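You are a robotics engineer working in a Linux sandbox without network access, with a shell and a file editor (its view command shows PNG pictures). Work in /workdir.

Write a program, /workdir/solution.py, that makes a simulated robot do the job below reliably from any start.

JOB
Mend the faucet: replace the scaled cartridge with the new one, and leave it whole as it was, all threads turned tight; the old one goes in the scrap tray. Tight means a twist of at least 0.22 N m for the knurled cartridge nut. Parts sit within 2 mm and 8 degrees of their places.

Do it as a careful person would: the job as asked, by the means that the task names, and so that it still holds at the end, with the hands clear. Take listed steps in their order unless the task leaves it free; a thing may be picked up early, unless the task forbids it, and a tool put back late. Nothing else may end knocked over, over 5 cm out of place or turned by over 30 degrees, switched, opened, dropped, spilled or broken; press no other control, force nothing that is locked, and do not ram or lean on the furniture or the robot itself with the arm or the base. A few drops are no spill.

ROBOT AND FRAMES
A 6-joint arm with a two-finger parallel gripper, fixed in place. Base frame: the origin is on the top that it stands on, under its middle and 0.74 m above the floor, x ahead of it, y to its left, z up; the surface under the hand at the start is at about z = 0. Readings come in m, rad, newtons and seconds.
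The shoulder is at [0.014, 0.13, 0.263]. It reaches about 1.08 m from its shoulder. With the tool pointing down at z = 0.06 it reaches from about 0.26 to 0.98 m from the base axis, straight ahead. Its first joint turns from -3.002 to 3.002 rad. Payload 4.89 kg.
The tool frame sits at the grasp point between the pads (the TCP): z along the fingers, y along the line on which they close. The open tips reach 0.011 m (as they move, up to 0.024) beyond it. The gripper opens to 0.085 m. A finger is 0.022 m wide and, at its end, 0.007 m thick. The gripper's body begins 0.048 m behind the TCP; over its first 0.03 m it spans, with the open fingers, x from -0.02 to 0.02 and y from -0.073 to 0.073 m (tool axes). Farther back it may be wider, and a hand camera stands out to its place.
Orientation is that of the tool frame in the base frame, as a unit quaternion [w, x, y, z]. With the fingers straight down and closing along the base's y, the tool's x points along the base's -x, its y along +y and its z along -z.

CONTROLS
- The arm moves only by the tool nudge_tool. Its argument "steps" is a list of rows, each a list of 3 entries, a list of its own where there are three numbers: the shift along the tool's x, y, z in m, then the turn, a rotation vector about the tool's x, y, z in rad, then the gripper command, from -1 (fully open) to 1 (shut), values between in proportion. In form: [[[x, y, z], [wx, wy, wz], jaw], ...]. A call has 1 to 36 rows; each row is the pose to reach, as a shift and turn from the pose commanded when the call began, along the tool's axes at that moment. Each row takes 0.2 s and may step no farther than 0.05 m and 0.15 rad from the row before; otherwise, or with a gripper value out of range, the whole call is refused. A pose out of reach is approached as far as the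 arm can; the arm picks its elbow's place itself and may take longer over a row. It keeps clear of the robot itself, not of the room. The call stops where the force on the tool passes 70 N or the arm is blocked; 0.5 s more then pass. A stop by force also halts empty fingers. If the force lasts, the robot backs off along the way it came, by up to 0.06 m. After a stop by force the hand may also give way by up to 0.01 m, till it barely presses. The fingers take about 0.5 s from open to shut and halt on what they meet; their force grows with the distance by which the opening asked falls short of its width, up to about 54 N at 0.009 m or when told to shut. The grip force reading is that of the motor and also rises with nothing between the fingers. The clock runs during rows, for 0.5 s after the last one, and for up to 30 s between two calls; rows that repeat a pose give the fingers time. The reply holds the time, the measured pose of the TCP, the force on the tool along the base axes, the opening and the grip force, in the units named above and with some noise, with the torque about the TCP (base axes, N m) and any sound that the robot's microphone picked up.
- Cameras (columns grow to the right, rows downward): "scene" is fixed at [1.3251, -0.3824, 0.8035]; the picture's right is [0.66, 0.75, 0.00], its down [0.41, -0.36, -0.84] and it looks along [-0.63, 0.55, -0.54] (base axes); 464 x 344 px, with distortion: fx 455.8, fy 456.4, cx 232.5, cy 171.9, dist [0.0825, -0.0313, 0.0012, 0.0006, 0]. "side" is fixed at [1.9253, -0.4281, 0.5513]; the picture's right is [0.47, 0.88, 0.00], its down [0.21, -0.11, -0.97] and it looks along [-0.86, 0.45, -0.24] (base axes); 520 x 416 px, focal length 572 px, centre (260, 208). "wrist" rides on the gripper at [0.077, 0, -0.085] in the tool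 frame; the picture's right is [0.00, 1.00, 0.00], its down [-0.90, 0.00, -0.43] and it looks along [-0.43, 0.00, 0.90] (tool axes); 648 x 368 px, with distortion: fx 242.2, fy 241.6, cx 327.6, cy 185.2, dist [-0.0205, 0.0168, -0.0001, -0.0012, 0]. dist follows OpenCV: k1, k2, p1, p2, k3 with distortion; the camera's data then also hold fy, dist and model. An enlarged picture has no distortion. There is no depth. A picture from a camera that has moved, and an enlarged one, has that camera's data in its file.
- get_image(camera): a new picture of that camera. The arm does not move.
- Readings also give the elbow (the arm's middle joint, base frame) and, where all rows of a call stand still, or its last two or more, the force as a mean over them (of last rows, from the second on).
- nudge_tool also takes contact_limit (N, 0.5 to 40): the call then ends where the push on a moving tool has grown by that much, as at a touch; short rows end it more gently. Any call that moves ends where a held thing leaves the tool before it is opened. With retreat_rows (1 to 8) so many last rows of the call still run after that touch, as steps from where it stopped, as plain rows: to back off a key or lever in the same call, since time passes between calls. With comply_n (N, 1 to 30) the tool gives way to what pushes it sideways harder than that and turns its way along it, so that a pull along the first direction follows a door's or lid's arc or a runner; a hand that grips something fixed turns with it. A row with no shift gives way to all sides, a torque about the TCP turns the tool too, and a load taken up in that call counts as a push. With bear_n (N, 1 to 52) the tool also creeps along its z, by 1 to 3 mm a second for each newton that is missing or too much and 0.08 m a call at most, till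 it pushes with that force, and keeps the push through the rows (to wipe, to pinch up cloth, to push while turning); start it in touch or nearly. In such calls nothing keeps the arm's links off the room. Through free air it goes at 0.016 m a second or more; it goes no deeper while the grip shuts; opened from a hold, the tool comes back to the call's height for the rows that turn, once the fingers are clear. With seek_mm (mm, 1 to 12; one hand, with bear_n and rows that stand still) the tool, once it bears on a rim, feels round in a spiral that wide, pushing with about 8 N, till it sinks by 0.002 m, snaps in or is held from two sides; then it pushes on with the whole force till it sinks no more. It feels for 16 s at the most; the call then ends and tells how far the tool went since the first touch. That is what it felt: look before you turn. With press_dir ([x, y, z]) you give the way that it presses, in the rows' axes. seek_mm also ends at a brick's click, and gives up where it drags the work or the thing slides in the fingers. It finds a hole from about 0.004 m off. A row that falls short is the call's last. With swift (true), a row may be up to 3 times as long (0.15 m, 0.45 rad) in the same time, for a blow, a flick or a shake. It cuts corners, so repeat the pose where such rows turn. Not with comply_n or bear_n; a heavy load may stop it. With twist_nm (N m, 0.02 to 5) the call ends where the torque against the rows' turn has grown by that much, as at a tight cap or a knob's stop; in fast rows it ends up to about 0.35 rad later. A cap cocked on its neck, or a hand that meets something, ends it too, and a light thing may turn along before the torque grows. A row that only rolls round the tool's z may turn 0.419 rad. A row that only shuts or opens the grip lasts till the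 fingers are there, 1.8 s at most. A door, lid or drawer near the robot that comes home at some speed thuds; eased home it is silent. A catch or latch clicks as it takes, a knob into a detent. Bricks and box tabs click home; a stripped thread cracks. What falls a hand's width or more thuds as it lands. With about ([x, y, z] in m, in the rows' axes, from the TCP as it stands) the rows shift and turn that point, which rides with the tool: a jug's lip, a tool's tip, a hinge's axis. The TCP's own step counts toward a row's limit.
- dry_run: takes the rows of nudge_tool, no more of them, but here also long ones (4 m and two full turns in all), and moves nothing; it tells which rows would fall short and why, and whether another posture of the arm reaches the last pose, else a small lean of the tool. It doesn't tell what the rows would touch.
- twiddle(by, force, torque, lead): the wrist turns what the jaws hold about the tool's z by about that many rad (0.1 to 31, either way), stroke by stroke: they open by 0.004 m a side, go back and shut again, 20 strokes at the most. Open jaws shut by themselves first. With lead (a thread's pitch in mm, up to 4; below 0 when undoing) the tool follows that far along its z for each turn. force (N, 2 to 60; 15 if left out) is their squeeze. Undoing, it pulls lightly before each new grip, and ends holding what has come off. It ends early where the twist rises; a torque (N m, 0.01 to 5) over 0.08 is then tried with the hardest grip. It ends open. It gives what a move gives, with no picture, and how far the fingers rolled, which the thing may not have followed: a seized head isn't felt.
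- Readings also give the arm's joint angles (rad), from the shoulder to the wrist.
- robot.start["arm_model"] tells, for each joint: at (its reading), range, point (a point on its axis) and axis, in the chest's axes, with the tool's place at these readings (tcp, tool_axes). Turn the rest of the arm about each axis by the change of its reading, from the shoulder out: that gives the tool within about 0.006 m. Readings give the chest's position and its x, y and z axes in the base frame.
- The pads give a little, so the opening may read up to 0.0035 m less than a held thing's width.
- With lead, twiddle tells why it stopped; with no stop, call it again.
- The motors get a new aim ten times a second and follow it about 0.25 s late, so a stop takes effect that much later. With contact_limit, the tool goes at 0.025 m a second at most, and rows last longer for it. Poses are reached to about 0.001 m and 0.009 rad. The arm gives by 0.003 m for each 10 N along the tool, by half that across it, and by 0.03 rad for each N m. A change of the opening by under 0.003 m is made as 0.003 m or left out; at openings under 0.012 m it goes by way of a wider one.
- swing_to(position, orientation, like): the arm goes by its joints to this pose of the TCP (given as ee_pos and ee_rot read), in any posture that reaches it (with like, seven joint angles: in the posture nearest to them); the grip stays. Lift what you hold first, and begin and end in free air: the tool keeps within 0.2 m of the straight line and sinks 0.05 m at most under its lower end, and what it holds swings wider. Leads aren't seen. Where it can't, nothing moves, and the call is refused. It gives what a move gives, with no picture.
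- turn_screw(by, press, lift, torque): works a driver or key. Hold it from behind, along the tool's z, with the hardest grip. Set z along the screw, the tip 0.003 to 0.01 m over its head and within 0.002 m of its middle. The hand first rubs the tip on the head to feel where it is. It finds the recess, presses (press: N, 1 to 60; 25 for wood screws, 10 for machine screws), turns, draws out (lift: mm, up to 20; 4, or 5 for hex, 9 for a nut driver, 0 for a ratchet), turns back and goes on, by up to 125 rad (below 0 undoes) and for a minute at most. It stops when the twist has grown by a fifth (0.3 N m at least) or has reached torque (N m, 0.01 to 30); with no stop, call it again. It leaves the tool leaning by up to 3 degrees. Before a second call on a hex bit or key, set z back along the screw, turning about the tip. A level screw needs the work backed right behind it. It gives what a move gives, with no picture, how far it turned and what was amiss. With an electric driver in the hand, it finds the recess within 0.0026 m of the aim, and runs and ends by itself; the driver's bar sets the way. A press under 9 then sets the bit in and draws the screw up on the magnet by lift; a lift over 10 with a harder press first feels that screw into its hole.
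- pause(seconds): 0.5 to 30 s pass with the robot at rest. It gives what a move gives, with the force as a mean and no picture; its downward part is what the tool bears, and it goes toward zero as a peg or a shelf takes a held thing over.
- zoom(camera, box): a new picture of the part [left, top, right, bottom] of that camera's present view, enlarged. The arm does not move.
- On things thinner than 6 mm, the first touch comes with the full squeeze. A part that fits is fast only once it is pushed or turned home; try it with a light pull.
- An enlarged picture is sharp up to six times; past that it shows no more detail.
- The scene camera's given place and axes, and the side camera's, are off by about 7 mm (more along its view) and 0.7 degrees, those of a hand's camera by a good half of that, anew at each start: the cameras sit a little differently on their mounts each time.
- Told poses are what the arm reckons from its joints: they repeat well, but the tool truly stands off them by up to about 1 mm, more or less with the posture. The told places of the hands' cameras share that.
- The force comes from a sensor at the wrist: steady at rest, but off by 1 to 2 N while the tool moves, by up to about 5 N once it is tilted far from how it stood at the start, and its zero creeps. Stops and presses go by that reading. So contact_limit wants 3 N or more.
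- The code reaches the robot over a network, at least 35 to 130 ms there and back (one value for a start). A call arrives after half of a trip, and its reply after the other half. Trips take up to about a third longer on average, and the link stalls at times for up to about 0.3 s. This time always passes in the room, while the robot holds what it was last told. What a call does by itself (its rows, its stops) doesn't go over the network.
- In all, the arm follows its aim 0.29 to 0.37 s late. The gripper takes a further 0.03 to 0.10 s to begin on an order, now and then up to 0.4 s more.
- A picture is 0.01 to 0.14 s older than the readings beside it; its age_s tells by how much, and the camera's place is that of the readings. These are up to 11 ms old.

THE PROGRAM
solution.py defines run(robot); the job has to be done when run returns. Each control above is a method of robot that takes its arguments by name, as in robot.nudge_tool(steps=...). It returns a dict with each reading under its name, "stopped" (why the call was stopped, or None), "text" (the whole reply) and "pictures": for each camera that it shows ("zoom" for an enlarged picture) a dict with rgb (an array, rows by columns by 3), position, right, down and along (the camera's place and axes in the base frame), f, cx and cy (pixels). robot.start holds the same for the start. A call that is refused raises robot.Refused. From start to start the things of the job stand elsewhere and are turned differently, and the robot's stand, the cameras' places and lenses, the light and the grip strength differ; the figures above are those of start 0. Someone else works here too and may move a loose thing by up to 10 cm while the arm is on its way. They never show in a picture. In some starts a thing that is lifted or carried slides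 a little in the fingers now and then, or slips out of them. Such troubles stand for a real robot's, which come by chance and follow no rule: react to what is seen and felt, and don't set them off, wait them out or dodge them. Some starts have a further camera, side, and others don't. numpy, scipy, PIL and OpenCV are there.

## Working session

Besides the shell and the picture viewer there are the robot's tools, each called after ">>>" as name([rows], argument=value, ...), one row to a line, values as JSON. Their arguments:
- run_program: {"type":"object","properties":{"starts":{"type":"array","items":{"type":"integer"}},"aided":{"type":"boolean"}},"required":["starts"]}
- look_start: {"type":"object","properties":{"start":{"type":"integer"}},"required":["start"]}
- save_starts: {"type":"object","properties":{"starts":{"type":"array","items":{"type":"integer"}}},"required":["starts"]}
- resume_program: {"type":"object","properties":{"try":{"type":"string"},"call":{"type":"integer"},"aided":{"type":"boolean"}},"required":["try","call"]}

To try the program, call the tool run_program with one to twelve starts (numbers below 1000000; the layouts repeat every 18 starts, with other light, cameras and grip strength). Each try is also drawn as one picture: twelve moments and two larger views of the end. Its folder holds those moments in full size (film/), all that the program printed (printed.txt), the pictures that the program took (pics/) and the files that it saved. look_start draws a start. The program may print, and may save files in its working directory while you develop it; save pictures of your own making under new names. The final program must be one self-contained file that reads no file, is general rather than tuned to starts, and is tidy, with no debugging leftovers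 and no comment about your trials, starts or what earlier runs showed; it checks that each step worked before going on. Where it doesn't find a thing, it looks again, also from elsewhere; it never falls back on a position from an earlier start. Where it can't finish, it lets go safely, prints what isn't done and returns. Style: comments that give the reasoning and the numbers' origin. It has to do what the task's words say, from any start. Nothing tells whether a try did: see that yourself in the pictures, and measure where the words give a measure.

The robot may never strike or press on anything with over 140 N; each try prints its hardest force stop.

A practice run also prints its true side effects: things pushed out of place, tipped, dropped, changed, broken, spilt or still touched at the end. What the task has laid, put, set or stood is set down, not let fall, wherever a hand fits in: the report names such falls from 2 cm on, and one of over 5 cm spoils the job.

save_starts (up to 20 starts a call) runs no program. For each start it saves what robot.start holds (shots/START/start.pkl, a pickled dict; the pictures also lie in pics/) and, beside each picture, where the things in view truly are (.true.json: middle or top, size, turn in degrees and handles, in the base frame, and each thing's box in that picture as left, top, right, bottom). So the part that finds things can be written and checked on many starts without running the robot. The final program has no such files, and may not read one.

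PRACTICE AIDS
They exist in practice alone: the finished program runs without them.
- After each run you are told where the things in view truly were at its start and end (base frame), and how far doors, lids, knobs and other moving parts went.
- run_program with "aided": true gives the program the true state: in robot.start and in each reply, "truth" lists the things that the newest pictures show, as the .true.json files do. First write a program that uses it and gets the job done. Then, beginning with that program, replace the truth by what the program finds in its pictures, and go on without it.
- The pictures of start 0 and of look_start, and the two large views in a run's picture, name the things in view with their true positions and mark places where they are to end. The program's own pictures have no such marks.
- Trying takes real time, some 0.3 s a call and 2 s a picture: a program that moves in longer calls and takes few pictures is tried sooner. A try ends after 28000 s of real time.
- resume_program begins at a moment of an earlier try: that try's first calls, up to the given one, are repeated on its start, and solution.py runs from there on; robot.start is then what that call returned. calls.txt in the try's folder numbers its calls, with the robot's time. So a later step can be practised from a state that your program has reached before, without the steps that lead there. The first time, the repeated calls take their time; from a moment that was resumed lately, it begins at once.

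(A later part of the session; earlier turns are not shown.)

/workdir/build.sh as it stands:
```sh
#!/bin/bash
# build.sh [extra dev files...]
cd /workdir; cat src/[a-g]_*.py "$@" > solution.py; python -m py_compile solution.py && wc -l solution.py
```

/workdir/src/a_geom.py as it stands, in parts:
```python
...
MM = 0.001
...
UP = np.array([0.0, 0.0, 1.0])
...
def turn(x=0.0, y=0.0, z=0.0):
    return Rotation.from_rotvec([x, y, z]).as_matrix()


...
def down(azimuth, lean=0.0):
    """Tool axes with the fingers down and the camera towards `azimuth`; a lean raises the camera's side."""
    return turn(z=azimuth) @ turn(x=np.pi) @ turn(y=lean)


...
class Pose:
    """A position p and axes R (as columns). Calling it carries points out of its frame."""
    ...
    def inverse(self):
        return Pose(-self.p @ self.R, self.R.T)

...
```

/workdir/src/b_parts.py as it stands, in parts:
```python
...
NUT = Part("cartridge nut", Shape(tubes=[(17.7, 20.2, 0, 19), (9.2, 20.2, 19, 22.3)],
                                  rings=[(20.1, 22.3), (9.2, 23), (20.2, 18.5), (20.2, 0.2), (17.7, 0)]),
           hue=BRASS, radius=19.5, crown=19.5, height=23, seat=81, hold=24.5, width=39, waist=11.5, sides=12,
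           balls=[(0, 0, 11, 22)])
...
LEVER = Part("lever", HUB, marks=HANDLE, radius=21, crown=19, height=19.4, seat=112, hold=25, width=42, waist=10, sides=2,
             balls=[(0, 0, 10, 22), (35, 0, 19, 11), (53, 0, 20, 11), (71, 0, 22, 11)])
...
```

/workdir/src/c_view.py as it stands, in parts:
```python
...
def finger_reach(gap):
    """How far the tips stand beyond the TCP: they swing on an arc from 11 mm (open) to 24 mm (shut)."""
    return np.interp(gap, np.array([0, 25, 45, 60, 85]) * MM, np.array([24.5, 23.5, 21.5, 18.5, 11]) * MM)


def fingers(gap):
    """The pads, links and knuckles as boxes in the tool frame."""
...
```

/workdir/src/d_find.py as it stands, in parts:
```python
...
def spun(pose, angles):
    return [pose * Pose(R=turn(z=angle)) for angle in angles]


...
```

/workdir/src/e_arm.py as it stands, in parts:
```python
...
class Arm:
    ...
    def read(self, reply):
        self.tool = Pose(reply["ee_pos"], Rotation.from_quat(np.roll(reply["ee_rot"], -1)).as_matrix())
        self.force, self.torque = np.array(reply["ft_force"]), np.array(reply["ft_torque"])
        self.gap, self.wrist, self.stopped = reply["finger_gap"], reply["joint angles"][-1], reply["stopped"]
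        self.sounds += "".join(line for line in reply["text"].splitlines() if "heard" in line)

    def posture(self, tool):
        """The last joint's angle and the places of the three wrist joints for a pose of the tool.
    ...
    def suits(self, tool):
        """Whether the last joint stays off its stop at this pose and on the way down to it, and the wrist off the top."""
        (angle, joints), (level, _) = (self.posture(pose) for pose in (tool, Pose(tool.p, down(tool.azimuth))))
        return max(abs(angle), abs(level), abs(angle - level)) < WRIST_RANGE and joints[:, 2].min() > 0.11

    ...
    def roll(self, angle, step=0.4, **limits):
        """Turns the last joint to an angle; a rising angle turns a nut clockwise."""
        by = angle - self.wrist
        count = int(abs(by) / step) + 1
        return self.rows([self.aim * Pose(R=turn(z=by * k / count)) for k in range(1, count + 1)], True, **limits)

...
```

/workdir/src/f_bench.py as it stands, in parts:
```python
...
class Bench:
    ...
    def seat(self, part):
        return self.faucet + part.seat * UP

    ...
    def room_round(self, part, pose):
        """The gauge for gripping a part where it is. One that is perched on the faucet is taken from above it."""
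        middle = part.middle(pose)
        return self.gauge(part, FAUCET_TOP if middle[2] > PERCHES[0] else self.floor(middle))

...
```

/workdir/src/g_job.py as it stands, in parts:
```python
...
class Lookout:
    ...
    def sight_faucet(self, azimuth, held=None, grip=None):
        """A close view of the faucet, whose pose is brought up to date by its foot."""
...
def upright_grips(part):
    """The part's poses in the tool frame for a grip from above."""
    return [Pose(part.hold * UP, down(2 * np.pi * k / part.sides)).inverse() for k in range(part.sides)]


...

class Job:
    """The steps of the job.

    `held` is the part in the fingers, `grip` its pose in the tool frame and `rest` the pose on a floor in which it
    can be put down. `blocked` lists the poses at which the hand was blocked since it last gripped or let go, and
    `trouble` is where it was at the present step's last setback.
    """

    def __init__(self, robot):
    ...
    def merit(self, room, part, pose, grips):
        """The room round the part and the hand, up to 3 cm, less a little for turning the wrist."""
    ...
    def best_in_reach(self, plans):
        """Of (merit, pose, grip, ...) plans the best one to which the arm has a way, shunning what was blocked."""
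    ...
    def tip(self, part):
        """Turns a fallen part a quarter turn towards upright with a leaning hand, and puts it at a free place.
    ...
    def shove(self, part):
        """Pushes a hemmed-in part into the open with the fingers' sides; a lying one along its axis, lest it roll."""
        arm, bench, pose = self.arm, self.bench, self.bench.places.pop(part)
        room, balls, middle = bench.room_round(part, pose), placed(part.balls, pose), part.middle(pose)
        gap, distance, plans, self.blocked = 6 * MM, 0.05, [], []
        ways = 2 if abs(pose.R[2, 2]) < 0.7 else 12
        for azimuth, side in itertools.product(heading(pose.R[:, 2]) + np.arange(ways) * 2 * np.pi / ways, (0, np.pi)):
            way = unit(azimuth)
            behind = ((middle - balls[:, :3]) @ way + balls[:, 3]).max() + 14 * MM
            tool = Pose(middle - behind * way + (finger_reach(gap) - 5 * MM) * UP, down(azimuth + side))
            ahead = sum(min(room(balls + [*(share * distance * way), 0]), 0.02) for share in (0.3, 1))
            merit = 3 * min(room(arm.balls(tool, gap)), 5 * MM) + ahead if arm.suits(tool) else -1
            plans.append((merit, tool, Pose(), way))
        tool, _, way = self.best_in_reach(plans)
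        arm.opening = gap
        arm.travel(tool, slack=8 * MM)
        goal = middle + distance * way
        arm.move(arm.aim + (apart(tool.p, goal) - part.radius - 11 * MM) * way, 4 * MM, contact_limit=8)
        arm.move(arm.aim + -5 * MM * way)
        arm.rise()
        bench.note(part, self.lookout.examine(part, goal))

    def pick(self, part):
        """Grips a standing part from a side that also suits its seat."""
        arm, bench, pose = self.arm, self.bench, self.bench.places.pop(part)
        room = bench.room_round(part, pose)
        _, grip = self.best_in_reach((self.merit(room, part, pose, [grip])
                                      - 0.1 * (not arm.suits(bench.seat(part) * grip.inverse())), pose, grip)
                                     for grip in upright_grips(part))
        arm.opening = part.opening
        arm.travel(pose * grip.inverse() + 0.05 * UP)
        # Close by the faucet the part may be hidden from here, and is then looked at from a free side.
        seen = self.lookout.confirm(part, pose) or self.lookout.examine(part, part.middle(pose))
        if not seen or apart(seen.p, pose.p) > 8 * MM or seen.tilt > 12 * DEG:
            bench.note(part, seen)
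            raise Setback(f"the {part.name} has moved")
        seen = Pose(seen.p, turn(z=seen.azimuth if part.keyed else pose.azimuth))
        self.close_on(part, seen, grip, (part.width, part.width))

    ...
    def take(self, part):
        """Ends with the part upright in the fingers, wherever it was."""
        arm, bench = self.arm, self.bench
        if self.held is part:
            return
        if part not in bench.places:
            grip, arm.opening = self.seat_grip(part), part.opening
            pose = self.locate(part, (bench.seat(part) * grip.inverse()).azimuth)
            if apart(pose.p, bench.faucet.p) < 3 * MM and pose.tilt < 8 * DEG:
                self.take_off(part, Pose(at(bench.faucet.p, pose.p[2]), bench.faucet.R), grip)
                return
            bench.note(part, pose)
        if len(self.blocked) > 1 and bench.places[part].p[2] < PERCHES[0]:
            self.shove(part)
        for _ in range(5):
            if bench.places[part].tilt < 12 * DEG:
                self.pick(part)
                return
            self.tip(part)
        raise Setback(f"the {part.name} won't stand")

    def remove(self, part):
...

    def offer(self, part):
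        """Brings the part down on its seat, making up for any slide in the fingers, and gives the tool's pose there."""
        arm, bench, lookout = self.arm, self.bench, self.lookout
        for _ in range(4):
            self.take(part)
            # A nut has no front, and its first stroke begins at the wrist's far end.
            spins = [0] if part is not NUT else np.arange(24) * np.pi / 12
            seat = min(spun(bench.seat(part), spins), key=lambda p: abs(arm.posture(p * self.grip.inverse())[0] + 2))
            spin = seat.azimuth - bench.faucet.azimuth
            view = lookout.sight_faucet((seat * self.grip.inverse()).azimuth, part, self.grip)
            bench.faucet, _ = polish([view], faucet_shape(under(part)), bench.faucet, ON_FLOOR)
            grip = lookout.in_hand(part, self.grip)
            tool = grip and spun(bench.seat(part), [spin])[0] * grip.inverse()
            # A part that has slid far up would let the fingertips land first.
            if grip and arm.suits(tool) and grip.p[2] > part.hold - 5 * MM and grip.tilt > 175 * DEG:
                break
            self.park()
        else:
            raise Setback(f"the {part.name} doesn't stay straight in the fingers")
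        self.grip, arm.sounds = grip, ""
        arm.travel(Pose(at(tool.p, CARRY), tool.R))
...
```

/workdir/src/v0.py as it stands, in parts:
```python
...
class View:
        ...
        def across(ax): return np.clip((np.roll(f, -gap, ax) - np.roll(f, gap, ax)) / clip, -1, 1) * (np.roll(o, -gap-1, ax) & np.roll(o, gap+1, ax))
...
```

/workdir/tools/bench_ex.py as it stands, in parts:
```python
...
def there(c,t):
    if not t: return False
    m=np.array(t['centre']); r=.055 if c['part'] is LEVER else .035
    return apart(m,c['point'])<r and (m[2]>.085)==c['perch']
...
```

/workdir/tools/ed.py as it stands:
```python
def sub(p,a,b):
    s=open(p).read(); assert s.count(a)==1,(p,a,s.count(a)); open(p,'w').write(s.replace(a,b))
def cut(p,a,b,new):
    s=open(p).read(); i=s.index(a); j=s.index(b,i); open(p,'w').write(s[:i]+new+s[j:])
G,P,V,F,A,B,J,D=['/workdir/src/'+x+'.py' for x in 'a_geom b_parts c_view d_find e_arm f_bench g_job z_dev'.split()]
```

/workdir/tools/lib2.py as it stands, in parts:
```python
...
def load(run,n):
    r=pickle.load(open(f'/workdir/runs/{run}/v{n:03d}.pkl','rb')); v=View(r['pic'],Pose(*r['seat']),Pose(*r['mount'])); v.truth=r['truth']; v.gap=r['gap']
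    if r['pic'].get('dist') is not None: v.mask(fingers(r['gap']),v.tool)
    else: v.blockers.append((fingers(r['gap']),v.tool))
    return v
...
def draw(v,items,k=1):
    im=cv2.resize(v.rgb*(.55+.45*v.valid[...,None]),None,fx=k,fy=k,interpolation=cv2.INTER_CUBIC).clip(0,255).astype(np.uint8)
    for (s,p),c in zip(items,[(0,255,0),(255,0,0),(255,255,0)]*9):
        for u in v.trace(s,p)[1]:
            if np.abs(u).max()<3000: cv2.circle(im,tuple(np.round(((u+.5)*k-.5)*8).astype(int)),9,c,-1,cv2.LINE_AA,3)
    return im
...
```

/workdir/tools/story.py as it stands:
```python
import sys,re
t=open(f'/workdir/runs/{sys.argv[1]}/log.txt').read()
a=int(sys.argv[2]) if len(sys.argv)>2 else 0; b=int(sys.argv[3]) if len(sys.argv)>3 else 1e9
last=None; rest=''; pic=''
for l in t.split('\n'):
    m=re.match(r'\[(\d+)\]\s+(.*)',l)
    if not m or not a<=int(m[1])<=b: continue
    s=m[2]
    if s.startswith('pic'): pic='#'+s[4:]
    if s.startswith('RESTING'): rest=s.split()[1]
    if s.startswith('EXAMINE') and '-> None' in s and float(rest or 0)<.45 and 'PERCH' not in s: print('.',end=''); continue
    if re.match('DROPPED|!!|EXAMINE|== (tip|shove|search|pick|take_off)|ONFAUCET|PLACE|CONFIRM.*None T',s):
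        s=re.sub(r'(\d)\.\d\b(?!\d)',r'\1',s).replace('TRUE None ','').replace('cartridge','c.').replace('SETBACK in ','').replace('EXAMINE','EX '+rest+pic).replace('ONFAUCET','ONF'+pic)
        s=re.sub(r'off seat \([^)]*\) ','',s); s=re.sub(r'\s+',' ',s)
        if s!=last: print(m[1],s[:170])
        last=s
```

```bash
cd /workdir; wc -l solution.py src/[a-g]_*.py; echo ---91; python tools/story.py 030_start91 | tac | awk '{print} /DROPPED/{exit}' | tac | grep -v "== search" | head -24 | cut -c1-150; grep -B2 "SETBACK in travel" runs/030_start91/log.txt | grep TOUCH | cut -c1-120
```

```text
  1729 solution.py
   172 src/a_geom.py
    96 src/b_parts.py
   157 src/c_view.py
   255 src/d_find.py
   236 src/e_arm.py
    73 src/f_bench.py
   612 src/g_job.py
  3330 total
---91
427 DROPPED c. nut on 0.025 (479 266 199)
427 !! fit test
432 ONF#51 c. nut 0.28 None TRUE (508 306 12) az=-131 tilt=0 truetilt=0
438 EX 0.40#53 PERCH c. nut (470 242 135) -> None TRUE (508 306 12) az=-131 tilt=0 truetilt=0
474 EX 0.77#59 c. nut (505 310 38) -> (506 308 12) az=-5 tilt=0 ERR (-1 2 -0) 125 truetilt=0
474 == pick c. nut
491 !! travel the hand touched something on its way down
521 EX 0.88#66 c. nut (505 310 38) -> (507 307 12) az=-16 tilt=0 ERR (-1 1 -0) 114 truetilt=0
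521 == pick c. nut
540 !! travel the hand touched something on its way down
572 EX 0.88#73 c. nut (505 310 38) -> (506 307 12) az=6 tilt=0 ERR (-1 1 -0) 137 truetilt=0
572 == shove c. nut
601 EX 0.91#75 c. nut (456 307 23) -> (464 314 12) az=-15 tilt=0 ERR (-1 1 -0) 104 truetilt=0
601 == pick c. nut
621 !! travel the hand touched something on its way down
654 EX 0.90#82 c. nut (465 313 27) -> (464 313 12) az=-4 tilt=0 ERR (-1 0 -0) 115 truetilt=0
654 == pick c. nut
673 !! travel the hand touched something on its way down
705 EX 0.88#89 c. nut (465 313 27) -> (464 313 12) az=-1 tilt=0 ERR (-1 0 -0) 119 truetilt=0
705 == shove c. nut
721 !! travel the hand touched something on its way down
754 EX 0.92#95 c. nut (465 313 27) -> (464 313 12) az=-4 tilt=0 ERR (-1 0 -0) 115 truetilt=0
754 == pick c. nut
773 !! travel the hand touched something on its way down
[491]     p=(508.1 308.1 50.2) az=-65 ln=0 q7=-1.65 F=(0.7 0.4 1.4) T=(-0.07 0.16 0.02) gap=53.1 TOUCH
[540]     p=(508.1 307.9 50.2) az=-167 ln=0 q7=0.13 F=(1.0 0.0 1.2) T=(-0.02 0.16 0.01) gap=53.1 TOUCH
[621]     p=(466.3 314.4 52.9) az=-46 ln=0 q7=-1.95 F=(1.0 0.2 0.3) T=(0.00 0.14 0.02) gap=53.6 TOUCH
[673]     p=(466.0 313.7 54.2) az=145 ln=0 q7=1.00 F=(0.2 -0.1 2.2) T=(-0.05 0.12 0.04) gap=53.6 TOUCH
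[721]     p=(428.4 313.4 58.2) az=-0 ln=0 q7=-2.72 F=(1.1 0.2 1.6) T=(-0.07 0.15 0.03) gap=6.7 TOUCH
[773]     p=(465.1 314.0 54.2) az=-124 ln=0 q7=-0.58 F=(0.9 0.8 2.1) T=(-0.09 0.14 0.04) gap=52.8 TOUCH
[822]     p=(429.9 314.0 58.3) az=-0 ln=0 q7=-2.72 F=(1.1 0.5 1.5) T=(-0.07 0.15 0.02) gap=5.5 TOUCH
[874]     p=(465.8 314.1 53.9) az=-120 ln=0 q7=-0.66 F=(0.7 0.4 2.1) T=(-0.04 0.13 0.03) gap=53.6 TOUCH
[923]     p=(429.6 313.7 58.1) az=-0 ln=0 q7=-2.72 F=(0.9 -0.2 2.1) T=(0.00 0.14 0.04) gap=5.5 TOUCH
[976]     p=(466.2 313.8 54.2) az=153 ln=0 q7=0.86 F=(0.6 0.8 2.3) T=(-0.04 0.10 0.02) gap=52.8 TOUCH
```

```bash
cd /workdir; echo ---94; python tools/story.py 030_start94 | grep -v "== search" | head -44 | cut -c1-150; grep -B2 "SETBACK in travel" runs/030_start94/log.txt | grep TOUCH | cut -c1-120; echo; for s in 82 88 92; do echo -- $s; python tools/story.py 030_start$s | grep -B1 -A1 "== shove" | cut -c1-140; done
```

```text
---94
32 EX 0.77#10 new c. (624 204 41) -> (634 195 12) az=-8 tilt=0 ERR (-0 -0 0) 0 truetilt=0
40 ONF#11 lever 0.92 (411 219 124) az=-99 tilt=0 ERR (-0 -0 0) -0 truetilt=0
40 == take_off lever
48 PLACE lever (293 311 12) az=-90 tilt=0 30
55 !! rows the part slipped out of the fingers
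...193 EX 0.78#27 lever (325 389 21) -> (325 379 21) az=-3 tilt=90 mid=(326 389 21) TRUE mid=(355 391 16) yaw=176 tilt=90
193 == tip lever
193 !! tip the hand has no way to the place
247 EX 0.68#33 lever (378 402 21) -> (369 393 23) az=-173 tilt=89 mid=(368 402 23) TRUE mid=(355 391 16) yaw=176 tilt=90
247 == tip lever
247 !! tip the hand has no way to the place
.................735 EX 0.70#93 lever (325 387 21) -> (325 379 20) az=-3 tilt=89 mid=(326 389 20) TRUE mid=(355 391 16) yaw=176 tilt=90
735 == shove lever
750 !! travel the hand touched something on its way down
804 EX 0.60#99 lever (373 402 21) -> (372 395 17) az=176 tilt=84 mid=(371 404 18) TRUE mid=(355 391 16) yaw=176 tilt=90
804 == tip lever
804 PLACE lever (288 291 90) az=0 tilt=90 30
822 !! travel the hand touched something on its way down
.887 EX 0.77#107 lever (322 387 21) -> (323 378 20) az=-3 tilt=89 mid=(324 388 21) TRUE mid=(353 389 16) yaw=177 tilt=90
887 == shove lever
904 !! travel the hand touched something on its way down
.966 EX 0.67#115 lever (324 387 21) -> (321 379 17) az=-3 tilt=88 mid=(322 388 18) TRUE mid=(353 389 16) yaw=177 tilt=90
966 == tip lever
966 !! tip the hand has no way to the place
..1049 EX 0.73#125 lever (324 387 21) -> (323 378 20) az=-3 tilt=90 mid=(324 387 20) TRUE mid=(353 389 16) yaw=177 tilt=90
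1049 == shove lever
1066 !! travel the hand touched something on its way down
.1128 EX 0.68#133 lever (322 387 21) -> (321 378 19) az=-3 tilt=90 mid=(322 387 19) TRUE mid=(353 389 16) yaw=177 tilt=90
1128 == tip lever
1128 !! tip the hand has no way to the place
.1190 EX 0.62#141 lever (324 387 21) -> (321 378 16) az=-3 tilt=87 mid=(322 388 16) TRUE mid=(353 389 16) yaw=177 tilt=90
1190 == shove lever
1208 !! travel the hand touched something on its way down
1256 EX 0.58#147 lever (376 402 21) -> (369 395 17) az=29 tilt=95 mid=(370 385 16) TRUE mid=(353 389 16) yaw=177 tilt=90
1256 == tip lever
1256 PLACE lever (531 278 90) az=-60 tilt=90 30
1273 !! travel the hand touched something on its way down
...1405 EX 0.66#163 lever (315 386 21) -> (313 378 21) az=-8 tilt=89 mid=(314 388 21) TRUE mid=(348 387 16) yaw=172 tilt=90
1405 == shove lever
.1434 !! shove the lever isn't to be seen
[750]     p=(328.8 426.0 86.6) az=-94 ln=0 q7=-0.77 F=(-0.3 0.5 0.9) T=(-0.05 -0.05 -0.02) gap=6.2 TOUCH
[822]     p=(377.8 406.7 50.8) az=-82 ln=32 q7=-1.24 F=(-1.8 -0.5 2.0) T=(0.09 -0.21 -0.06) gap=56.6 TOUCH
[904]     p=(326.5 425.1 78.1) az=-93 ln=0 q7=-0.77 F=(0.2 0.4 0.0) T=(-0.03 0.01 0.00) gap=5.1 TOUCH
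[1066]     p=(326.6 423.7 65.5) az=-93 ln=0 q7=-0.78 F=(-0.4 0.0 0.7) T=(0.03 -0.06 -0.02) gap=5.9 TOUCH
[1208]     p=(324.6 426.3 47.5) az=-94 ln=0 q7=-0.76 F=(0.1 -0.3 0.8) T=(0.06 0.02 -0.03) gap=5.1 TOUCH
[1273]     p=(369.2 378.7 62.2) az=101 ln=36 q7=1.88 F=(-1.4 0.6 -1.6) T=(0.10 -0.18 -0.10) gap=56.6 TOUCH

-- 82
470 EX 0.82#52 c. nut (145 -614 11) -> (145 -614 22) az=-179 tilt=179 mid=(145 -614 11) no truth
470 == shove c. nut
498 EX 0.84#54 c. nut (97 -628 11) -> (99 -635 22) az=-152 tilt=179 mid=(99 -635 11) no truth
-- 88
419 EX 0.54#42 scaled c. (398 288 41) -> (399 267 24) az=-178 tilt=89 mid=(395 295 24) TRUE mid=(394 296 25) yaw=-173 tilt=90
419 == shove scaled c.
452 EX 0.57#44 scaled c. (401 246 24) -> (401 242 27) az=-155 tilt=93 mid=(398 271 25) TRUE mid=(397 272 25) yaw=-174 tilt=90
--
588 EX 0.58#56 scaled c. (401 264 41) -> (401 243 24) az=-178 tilt=89 mid=(398 272 24) TRUE mid=(397 272 25) yaw=-174 tilt=90
588 == shove scaled c.
621 EX 0.63#58 scaled c. (403 222 24) -> (409 175 25) az=170 tilt=89 mid=(406 204 25) TRUE mid=(405 205 25) yaw=-174 tilt=90
-- 92
317 EX 0.70#36 c. nut (442 107 23) -> (449 98 32) az=-132 tilt=90 mid=(442 107 32) TRUE mid=(443 108 32) yaw=35 tilt=90
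317 == shove c. nut
346 EX 0.69#38 c. nut (471 66 32) -> (475 65 31) az=-69 tilt=90 mid=(468 74 31) TRUE mid=(469 75 31) yaw=35 tilt=90
```

```bash
cd /workdir; grep " tray " runs/030_start91/log.txt | cut -c1-110 | awk 'NR<=12'; cat > /tmp/v.py <<'EOF'
exec(open('/workdir/tools/lib2.py').read())
ims=[draw(load('030_start91',58),[],1),draw(load('030_start91',74),[],1)]
ims2=[draw(load('030_start94',26),[],1),draw(load('030_start94',27),[],1)]
cv2.imwrite('view/a.png',np.vstack([np.hstack([cv2.resize(i,(648,368)) for i in x]) for x in (ims,ims2)])[...,::-1])
EOF
python /tmp/v.py
```

```text
[26]   tray 0.96 (442.7 375.3 34.0) az=120.0 tilt=0.0 [0.443, 0.376, 0.016]
[26]   tray 0.95 (441.7 377.0 34.0) az=120.0 tilt=0.0 [0.443, 0.376, 0.016]
[187]   tray 0.95 (441.7 377.0 34.0) az=120.0 tilt=0.0 [0.443, 0.376, 0.016]
[253]   tray 0.95 (441.7 377.0 34.0) az=120.0 tilt=0.0 [0.443, 0.376, 0.016]
[253]   tray 0.96 (442.7 375.3 34.0) az=120.0 tilt=0.0 [0.443, 0.376, 0.016]
[376]   tray 0.95 (440.7 378.7 34.0) az=120.0 tilt=0.0 [0.443, 0.376, 0.016]
[376]   tray 0.96 (442.7 375.3 34.0) az=120.0 tilt=0.0 [0.443, 0.376, 0.016]
[451]   tray 0.95 (441.7 377.0 34.0) az=120.0 tilt=0.0 [0.443, 0.376, 0.016]
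[451]   tray 0.96 (442.7 375.3 34.0) az=120.0 tilt=0.0 [0.443, 0.376, 0.016]
[500]   tray 0.96 (442.7 375.3 34.0) az=120.0 tilt=0.0 [0.443, 0.376, 0.016]
[500]   tray 0.95 (441.7 377.0 34.0) az=120.0 tilt=0.0 [0.443, 0.376, 0.016]
[550]   tray 0.96 (442.7 375.3 34.0) az=120.0 tilt=0.0 [0.443, 0.376, 0.016]
```

View /workdir/view/a.png

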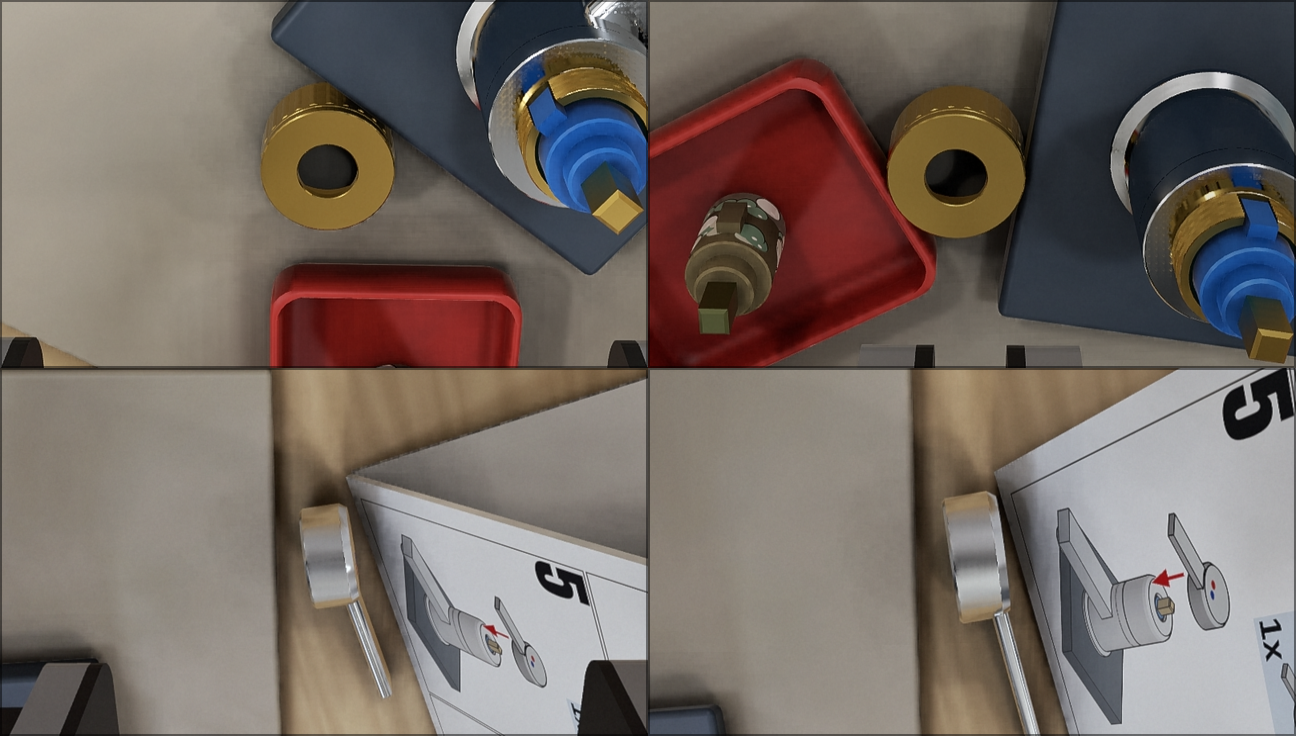

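```bash
cd /workdir; cat > /tmp/e4.py <<'EOF'
import sys; sys.path.insert(0,'/workdir/tools')
from ed import *
sub(J,'''        """Grips a standing part from a side that also suits its seat."""
        arm, bench, pose = self.arm, self.bench, self.bench.places.pop(part)
        room = bench.room_round(part, pose)
        _, grip = self.best_in_reach((self.merit(room, part, pose, [grip])
                                      - 0.1 * (not arm.suits(bench.seat(part) * grip.inverse())), pose, grip)
                                     for grip in upright_grips(part))
''','''        """Grips a standing part from a side that also suits its seat, which matters little for a round one."""
        arm, bench, pose = self.arm, self.bench, self.bench.places.pop(part)
        room, misfit = bench.room_round(part, pose), 0.1 if part.keyed else 0.004
        _, grip = self.best_in_reach((self.merit(room, part, pose, [grip])
                                      - misfit * (not arm.suits(bench.seat(part) * grip.inverse())), pose, grip)
                                     for grip in upright_grips(part))
''')
sub(J,'''    def offer(self, part):''','''    def spin_for(self, part):
        """The turn about the faucet's axis with which the held part goes on.

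        The nut's first stroke begins at the wrist's far end. The sleeve goes on as it came off, if the wrist allows.
        """
        def cost(spin):
            tool = self.bench.seat(part) * Pose(R=turn(z=spin)) * self.grip.inverse()
            return abs(self.arm.posture(tool)[0] + 2) if part is NUT else abs(spin) + 10 * (not self.arm.suits(tool))

        return 0.0 if part.keyed else min(np.arange(-12, 12) * np.pi / 12, key=cost)

    def offer(self, part):''')
cut(J,"            # A nut has no front, and its first stroke","            bench.faucet, _ = polish",'''            spin = Pose(R=turn(z=self.spin_for(part)))
            view = lookout.sight_faucet((bench.seat(part) * spin * self.grip.inverse()).azimuth, part, self.grip)
''')
sub(J,"tool = grip and spun(bench.seat(part), [spin])[0] * grip.inverse()","tool = grip and bench.seat(part) * spin * grip.inverse()")
sub(J,'''        """Brings the part down on its seat, making up for any slide in the fingers, and gives the tool's pose there."""''',
'''        """Brings the part down on its seat, making up for any slide in the fingers."""''')
sub(J,'''        """Pushes a hemmed-in part into the open with the fingers' sides; a lying one along its axis, lest it roll."""''',
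'''        """Pushes a hemmed-in part into the open with the fingers' sides; a lying one along its axis, lest it roll.

        A lever on its side is pushed near its top, so that it falls flat.
        """''')
sub(J,'''        ways = 2 if abs(pose.R[2, 2]) < 0.7 else 12
''','''        ways = 2 if abs(pose.R[2, 2]) < 0.7 else 12
        height = finger_reach(gap) + (14 * MM if on_edge(part, pose) else -5 * MM)
''')
sub(J,"(finger_reach(gap) - 5 * MM) * UP, down(azimuth + side))","height * UP, down(azimuth + side))")
sub(J,'''class Job:''','''def on_edge(part, pose):
    """Whether it is the lever on its side, whose hub can't be pinched across."""
    return part is LEVER and abs(pose.R[2, 1]) > 0.7


class Job:''')
sub(J,'''                return
            self.tip(part)
''','''                return
            if on_edge(part, bench.places[part]):
                self.shove(part)
            else:
                self.tip(part)
''')
EOF
python /tmp/e4.py; ./build.sh src/z_dev.py; rm -rf old/src_run031; cp -r src old/src_run031; rm -f runs/02[0-4]_*/v*.pkl; du -sh runs
```

```text
1720 solution.py
8.1G	runs
```

>>> run_program(starts=[94,97,98,99,100,101,102,103,105,106,107,108], aided=true)

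```text
start 94: the program ran to its end; ended at 513 s after 303 calls; force stops 0; side effects: none; picture: runs/031_start94/film.png
truly, at the start (base frame, m): mixer faucet body middle [0.407, 0.187, 0.057], turned -9.0 degrees; new cartridge middle [0.635, 0.197, 0.041], turned 81.0 degrees; faucet sleeve middle [0.412, 0.22, 0.105], turned -9.0 degrees; mixer faucet lever middle [0.408, 0.192, 0.137], turned -9.0 degrees; mixer scrap top [0.557, 0.132, 0.016], turned 4.0 degrees; faucet leaflet middle [0.498, 0.519, 0.133], turned 6.0 degrees; beige work board middle [0.451, 0.194, 0.006], turned -13.0 degrees; scrap tray middle [0.557, 0.132, 0.023], turned 4.0 degrees
truly, at the end (base frame, m): mixer faucet body middle [0.403, 0.188, 0.057], turned -8.0 degrees; new cartridge middle [0.409, 0.22, 0.107], turned -9.0 degrees; faucet sleeve middle [0.407, 0.22, 0.105], turned -8.0 degrees; mixer faucet lever middle [0.403, 0.192, 0.137], turned -8.0 degrees; scaled cartridge middle [0.558, 0.13, 0.045], turned -27.0 degrees; mixer scrap top [0.557, 0.132, 0.016], turned 4.0 degrees; faucet leaflet middle [0.498, 0.519, 0.133], turned 6.0 degrees; beige work board middle [0.451, 0.194, 0.006], turned -13.0 degrees; scrap tray middle [0.557, 0.132, 0.023], turned 4.0 degrees
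Setback: the cartridge nut catches on the way in
The faucet is mended.

start 97: the program ran to its end; ended at 481 s after 295 calls; force stops 0; side effects: none; picture: runs/031_start97/film.png
truly, at the start (base frame, m): mixer faucet body middle [0.467, 0.273, 0.057], turned 8.0 degrees; new cartridge middle [0.594, 0.375, 0.041], turned -91.0 degrees; faucet sleeve middle [0.462, 0.305, 0.105], turned 8.0 degrees; mixer faucet lever middle [0.466, 0.277, 0.137], turned 8.0 degrees; mixer scrap top [0.671, 0.227, 0.016], turned 2.0 degrees; beige work board middle [0.504, 0.283, 0.006], turned 2.0 degrees
truly, at the end (base frame, m): mixer faucet body middle [0.466, 0.274, 0.057], turned 10.0 degrees; new cartridge middle [0.462, 0.307, 0.107], turned 11.0 degrees; faucet sleeve middle [0.46, 0.306, 0.105], turned 9.0 degrees; mixer faucet lever middle [0.466, 0.279, 0.137], turned 11.0 degrees; scaled cartridge middle [0.673, 0.228, 0.045], turned 3.0 degrees; mixer scrap top [0.671, 0.227, 0.016], turned 2.0 degrees; beige work board middle [0.504, 0.283, 0.006], turned 2.0 degrees
The faucet is mended.

start 98: the program ran to its end; ended at 561 s after 348 calls; force stops 0; side effects: none; picture: runs/031_start98/film.png
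truly, at the start (base frame, m): mixer faucet body middle [0.418, 0.229, 0.057], turned 42.0 degrees; new cartridge middle [0.556, 0.296, 0.041], turned 173.0 degrees; faucet sleeve middle [0.397, 0.254, 0.105], turned 42.0 degrees; mixer faucet lever middle [0.415, 0.233, 0.137], turned 42.0 degrees; mixer scrap top [0.651, 0.219, 0.016], turned -21.0 degrees
truly, at the end (base frame, m): mixer faucet body middle [0.419, 0.231, 0.057], turned 44.0 degrees; new cartridge middle [0.398, 0.255, 0.107], turned 45.0 degrees; faucet sleeve middle [0.396, 0.254, 0.105], turned 43.0 degrees; mixer faucet lever middle [0.417, 0.234, 0.137], turned 45.0 degrees; scaled cartridge middle [0.652, 0.22, 0.045], turned 39.0 degrees; mixer scrap top [0.651, 0.219, 0.016], turned -21.0 degrees
Setback: the cartridge nut isn't to be seen
The faucet is mended.

start 99: the program ran to its end; ended at 495 s after 289 calls; force stops 0; side effects: none; picture: runs/031_start99/film.png
truly, at the start (base frame, m): mixer faucet body middle [0.404, 0.131, 0.057], turned -18.0 degrees; new cartridge middle [0.452, 0.303, 0.041], turned 91.0 degrees; faucet sleeve middle [0.414, 0.162, 0.105], turned -18.0 degrees; mixer faucet lever middle [0.405, 0.135, 0.137], turned -18.0 degrees; mixer scrap top [0.582, 0.272, 0.016], turned -141.0 degrees; scrap tray middle [0.582, 0.272, 0.023], turned -141.0 degrees; beige work board middle [0.416, 0.177, 0.006], turned -4.0 degrees; mesh strainer middle [0.74, 0.0, 0.01], turned -9.0 degrees
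truly, at the end (base frame, m): mixer faucet body middle [0.404, 0.132, 0.057], turned -17.0 degrees; new cartridge middle [0.415, 0.163, 0.107], turned -16.0 degrees; faucet sleeve middle [0.413, 0.163, 0.105], turned -17.0 degrees; mixer faucet lever middle [0.405, 0.136, 0.137], turned -17.0 degrees; scaled cartridge middle [0.584, 0.273, 0.045], turned -21.0 degrees; mixer scrap top [0.582, 0.273, 0.016], turned -141.0 degrees; scrap tray middle [0.582, 0.273, 0.023], turned -141.0 degrees; beige work board middle [0.416, 0.177, 0.006], turned -4.0 degrees; mesh strainer middle [0.74, 0.0, 0.01], turned -9.0 degrees
The faucet is mended.

start 100: the program ran to its end; ended at 476 s after 283 calls; force stops 0; side effects: none; picture: runs/031_start100/film.png
truly, at the start (base frame, m): mixer faucet body middle [0.339, -0.522, 0.057], turned 107.0 degrees; new cartridge middle [0.314, -0.226, 0.041], turned -114.0 degrees; faucet sleeve middle [0.308, -0.532, 0.105], turned 107.0 degrees; mixer faucet lever middle [0.335, -0.524, 0.137], turned 107.0 degrees; mixer scrap top [0.434, -0.295, 0.016], turned 83.0 degrees; mesh strainer middle [0.5, -0.06, 0.01], turned 81.0 degrees; scrap tray middle [0.434, -0.295, 0.023], turned 83.0 degrees
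truly, at the end (base frame, m): mixer faucet body middle [0.339, -0.522, 0.057], turned 106.0 degrees; new cartridge middle [0.307, -0.529, 0.107], turned 106.0 degrees; faucet sleeve middle [0.307, -0.531, 0.105], turned 107.0 degrees; mixer faucet lever middle [0.334, -0.523, 0.137], turned 106.0 degrees; scaled cartridge middle [0.434, -0.294, 0.045], turned 114.0 degrees; mixer scrap top [0.434, -0.295, 0.016], turned 83.0 degrees; mesh strainer middle [0.5, -0.06, 0.01], turned 81.0 degrees; scrap tray middle [0.434, -0.295, 0.023], turned 83.0 degrees
The faucet is mended.

start 101: the program ran to its end; ended at 963 s after 546 calls; force stops 0; side effects: none; picture: runs/031_start101/film.png
truly, at the start (base frame, m): mixer faucet body middle [0.431, 0.275, 0.057], turned 3.0 degrees; new cartridge middle [0.624, 0.336, 0.041], turned -123.0 degrees; faucet sleeve middle [0.43, 0.308, 0.105], turned 3.0 degrees; mixer faucet lever middle [0.431, 0.279, 0.137], turned 3.0 degrees; mixer scrap top [0.635, 0.228, 0.016], turned 9.0 degrees; faucet leaflet middle [0.474, 0.598, 0.133], turned -1.0 degrees; beige work board middle [0.463, 0.263, 0.006], turned 9.0 degrees
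truly, at the end (base frame, m): mixer faucet body middle [0.431, 0.276, 0.057], turned 4.0 degrees; new cartridge middle [0.43, 0.308, 0.107], turned 4.0 degrees; faucet sleeve middle [0.429, 0.308, 0.105], turned -27.0 degrees; mixer faucet lever middle [0.431, 0.28, 0.137], turned 5.0 degrees; scaled cartridge middle [0.637, 0.229, 0.045], turned -21.0 degrees; mixer scrap top [0.635, 0.228, 0.016], turned 9.0 degrees; faucet leaflet middle [0.474, 0.598, 0.133], turned -1.0 degrees; beige work board middle [0.463, 0.263, 0.006], turned 9.0 degrees
Setback: the views of the faucet don't agree
Setback: the views of the faucet don't agree
Setback: the part slipped out of the fingers
Setback: the part slipped out of the fingers
Setback: the lever isn't to be seen
Setback: the hand touched something on its way down
Setback: the hand touched something on its way down
The faucet is mended.

start 102: the program ran to its end; ended at 496 s after 306 calls; force stops 0; side effects: none; picture: runs/031_start102/film.png
truly, at the start (base frame, m): mixer faucet body middle [0.322, -0.496, 0.057], turned 116.0 degrees; new cartridge middle [0.188, -0.375, 0.041], turned -43.0 degrees; faucet sleeve middle [0.293, -0.511, 0.105], turned 116.0 degrees; mixer faucet lever middle [0.318, -0.498, 0.137], turned 116.0 degrees; mixer scrap top [0.326, -0.256, 0.016], turned 104.0 degrees; beige work board middle [0.307, -0.431, 0.006], turned 104.0 degrees; scrap tray middle [0.326, -0.256, 0.023], turned 104.0 degrees; faucet leaflet middle [-0.043, -0.483, 0.133], turned 85.0 degrees
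truly, at the end (base frame, m): mixer faucet body middle [0.322, -0.496, 0.057], turned 116.0 degrees; new cartridge middle [0.292, -0.509, 0.107], turned 117.0 degrees; faucet sleeve middle [0.292, -0.51, 0.105], turned 117.0 degrees; mixer faucet lever middle [0.318, -0.498, 0.137], turned 115.0 degrees; scaled cartridge middle [0.324, -0.256, 0.045], turned 105.0 degrees; mixer scrap top [0.326, -0.256, 0.016], turned 104.0 degrees; beige work board middle [0.307, -0.431, 0.006], turned 104.0 degrees; scrap tray middle [0.326, -0.256, 0.023], turned 104.0 degrees; faucet leaflet middle [-0.043, -0.483, 0.133], turned 85.0 degrees
Setback: the cartridge nut has moved
The faucet is mended.

start 103: the program ran to its end; ended at 704 s after 403 calls; force stops 0; side effects: none; picture: runs/031_start103/film.png
truly, at the start (base frame, m): mixer faucet body middle [0.38, 0.273, 0.057], turned -16.0 degrees; new cartridge middle [0.519, 0.423, 0.041], turned 43.0 degrees; faucet sleeve middle [0.389, 0.304, 0.105], turned -16.0 degrees; mixer faucet lever middle [0.381, 0.277, 0.137], turned -16.0 degrees; mixer scrap top [0.654, 0.304, 0.016], turned 175.0 degrees
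truly, at the end (base frame, m): mixer faucet body middle [0.38, 0.273, 0.057], turned -15.0 degrees; new cartridge middle [0.39, 0.305, 0.107], turned -16.0 degrees; faucet sleeve middle [0.388, 0.305, 0.105], turned -5.0 degrees; mixer faucet lever middle [0.38, 0.278, 0.137], turned -16.0 degrees; scaled cartridge middle [0.656, 0.303, 0.045], turned -6.0 degrees; mixer scrap top [0.654, 0.304, 0.016], turned 175.0 degrees
Setback: the part slipped out of the fingers
The faucet is mended.

start 105: the program ran to its end; ended at 487 s after 291 calls; force stops 0; side effects: none; picture: runs/031_start105/film.png
truly, at the start (base frame, m): mixer faucet body middle [0.192, -0.5, 0.057], turned -64.0 degrees; new cartridge middle [0.293, -0.65, 0.041], turned -152.0 degrees; faucet sleeve middle [0.221, -0.486, 0.105], turned -64.0 degrees; mixer faucet lever middle [0.196, -0.498, 0.137], turned -64.0 degrees; mixer scrap top [0.236, -0.753, 0.016], turned 44.0 degrees; nail brush middle [0.61, 0.105, 0.011], turned 170.0 degrees; salts carton middle [0.495, 0.105, 0.01], turned -175.0 degrees; balm tin middle [0.605, 0.185, 0.01], turned 90.0 degrees; lavender soap middle [0.49, 0.185, 0.011], turned 175.0 degrees; teal gift box inner wall middle [0.56, 0.279, 0.002], turned to -0.0 degrees (shut 90.0, open 0.0); teal gift box wall top middle [0.56, 0.307, 0.002], turned to -0.0 degrees (shut 90.0, open 0.0)
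truly, at the end (base frame, m): mixer faucet body middle [0.192, -0.5, 0.057], turned -64.0 degrees; new cartridge middle [0.222, -0.487, 0.107], turned -63.0 degrees; faucet sleeve middle [0.221, -0.486, 0.105], turned -63.0 degrees; mixer faucet lever middle [0.196, -0.499, 0.137], turned -63.0 degrees; scaled cartridge middle [0.235, -0.755, 0.045], turned -78.0 degrees; mixer scrap top [0.236, -0.753, 0.016], turned 44.0 degrees; nail brush middle [0.61, 0.105, 0.011], turned 170.0 degrees; salts carton middle [0.495, 0.105, 0.01], turned -175.0 degrees; balm tin middle [0.605, 0.185, 0.01], turned 90.0 degrees; lavender soap middle [0.49, 0.185, 0.011], turned 175.0 degrees; teal gift box inner wall middle [0.56, 0.279, 0.002], turned to -0.0 degrees (shut 90.0, open 0.0)
truly, parts that move: teal gift box inner wall turns from 90 (shut) to 0 (open) degrees: -0 at the start, -0 to -0 on the way, -0 at the end; teal gift box wall top turns from 90 (shut) to 0 (open) degrees: -0 at the start, -0 to -0 on the way, -0 at the end
The faucet is mended.

start 106: the program ran to its end; ended at 490 s after 277 calls; force stops 0; side effects: none; picture: runs/031_start106/film.png
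truly, at the start (base frame, m): mixer faucet body middle [0.324, 0.214, 0.057], turned 7.0 degrees; new cartridge middle [0.638, 0.286, 0.041], turned -94.0 degrees; faucet sleeve middle [0.321, 0.246, 0.105], turned 7.0 degrees; mixer faucet lever middle [0.324, 0.218, 0.137], turned 7.0 degrees; mixer scrap top [0.574, 0.192, 0.016], turned 178.0 degrees; faucet leaflet middle [0.32, 0.529, 0.133], turned 4.0 degrees; beige work board middle [0.422, 0.203, 0.006], turned 1.0 degrees
truly, at the end (base frame, m): mixer faucet body middle [0.323, 0.215, 0.057], turned 9.0 degrees; new cartridge middle [0.319, 0.248, 0.107], turned 9.0 degrees; faucet sleeve middle [0.318, 0.248, 0.105], turned 9.0 degrees; mixer faucet lever middle [0.323, 0.22, 0.137], turned 9.0 degrees; scaled cartridge middle [0.575, 0.195, 0.045], turned 27.0 degrees; mixer scrap top [0.574, 0.192, 0.016], turned 178.0 degrees; faucet leaflet middle [0.32, 0.529, 0.133], turned 4.0 degrees
The faucet is mended.

start 107: the program ran to its end; ended at 842 s after 480 calls; force stops 0; side effects: none; picture: runs/031_start107/film.png
truly, at the start (base frame, m): mixer faucet body middle [0.346, 0.143, 0.057], turned -33.0 degrees; new cartridge middle [0.457, 0.394, 0.023], turned 176.0 degrees; faucet sleeve middle [0.364, 0.171, 0.105], turned -33.0 degrees; mixer faucet lever middle [0.349, 0.147, 0.137], turned -33.0 degrees; mixer scrap top [0.596, 0.223, 0.016], turned -92.0 degrees
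truly, at the end (base frame, m): mixer faucet body middle [0.347, 0.143, 0.057], turned -32.0 degrees; new cartridge middle [0.365, 0.17, 0.107], turned -32.0 degrees; faucet sleeve middle [0.364, 0.171, 0.105], turned -121.0 degrees; mixer faucet lever middle [0.348, 0.147, 0.137], turned -34.0 degrees; scaled cartridge middle [0.598, 0.22, 0.045], turned -33.0 degrees; mixer scrap top [0.597, 0.223, 0.016], turned -92.0 degrees
Setback: the hand touched something on its way down
Setback: the new cartridge isn't seated
Setback: the new cartridge isn't seated
Setback: the new cartridge isn't seated
Setback: the sleeve isn't to be seen
The faucet is mended.

start 108: the program ran to its end; ended at 806 s after 469 calls; force stops 0; side effects: none; picture: runs/031_start108/film.png
truly, at the start (base frame, m): mixer faucet body middle [0.517, 0.302, 0.057], turned -6.0 degrees; new cartridge middle [0.721, 0.411, 0.041], turned 87.0 degrees; faucet sleeve middle [0.521, 0.334, 0.105], turned -6.0 degrees; mixer faucet lever middle [0.518, 0.306, 0.137], turned -6.0 degrees; mixer scrap top [0.722, 0.253, 0.016], turned -60.0 degrees; faucet leaflet middle [0.528, 0.589, 0.133], turned -1.0 degrees
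truly, at the end (base frame, m): mixer faucet body middle [0.516, 0.303, 0.057], turned -2.0 degrees; new cartridge middle [0.519, 0.336, 0.107], turned -2.0 degrees; faucet sleeve middle [0.517, 0.336, 0.105], turned 97.0 degrees; mixer faucet lever middle [0.517, 0.308, 0.137], turned -1.0 degrees; scaled cartridge middle [0.722, 0.254, 0.045], turned -30.0 degrees; mixer scrap top [0.722, 0.253, 0.016], turned -60.0 degrees; faucet leaflet middle [0.528, 0.589, 0.133], turned -1.0 degrees
Setback: the part slipped out of the fingers
Setback: the sleeve isn't to be seen
The faucet is mended.
```

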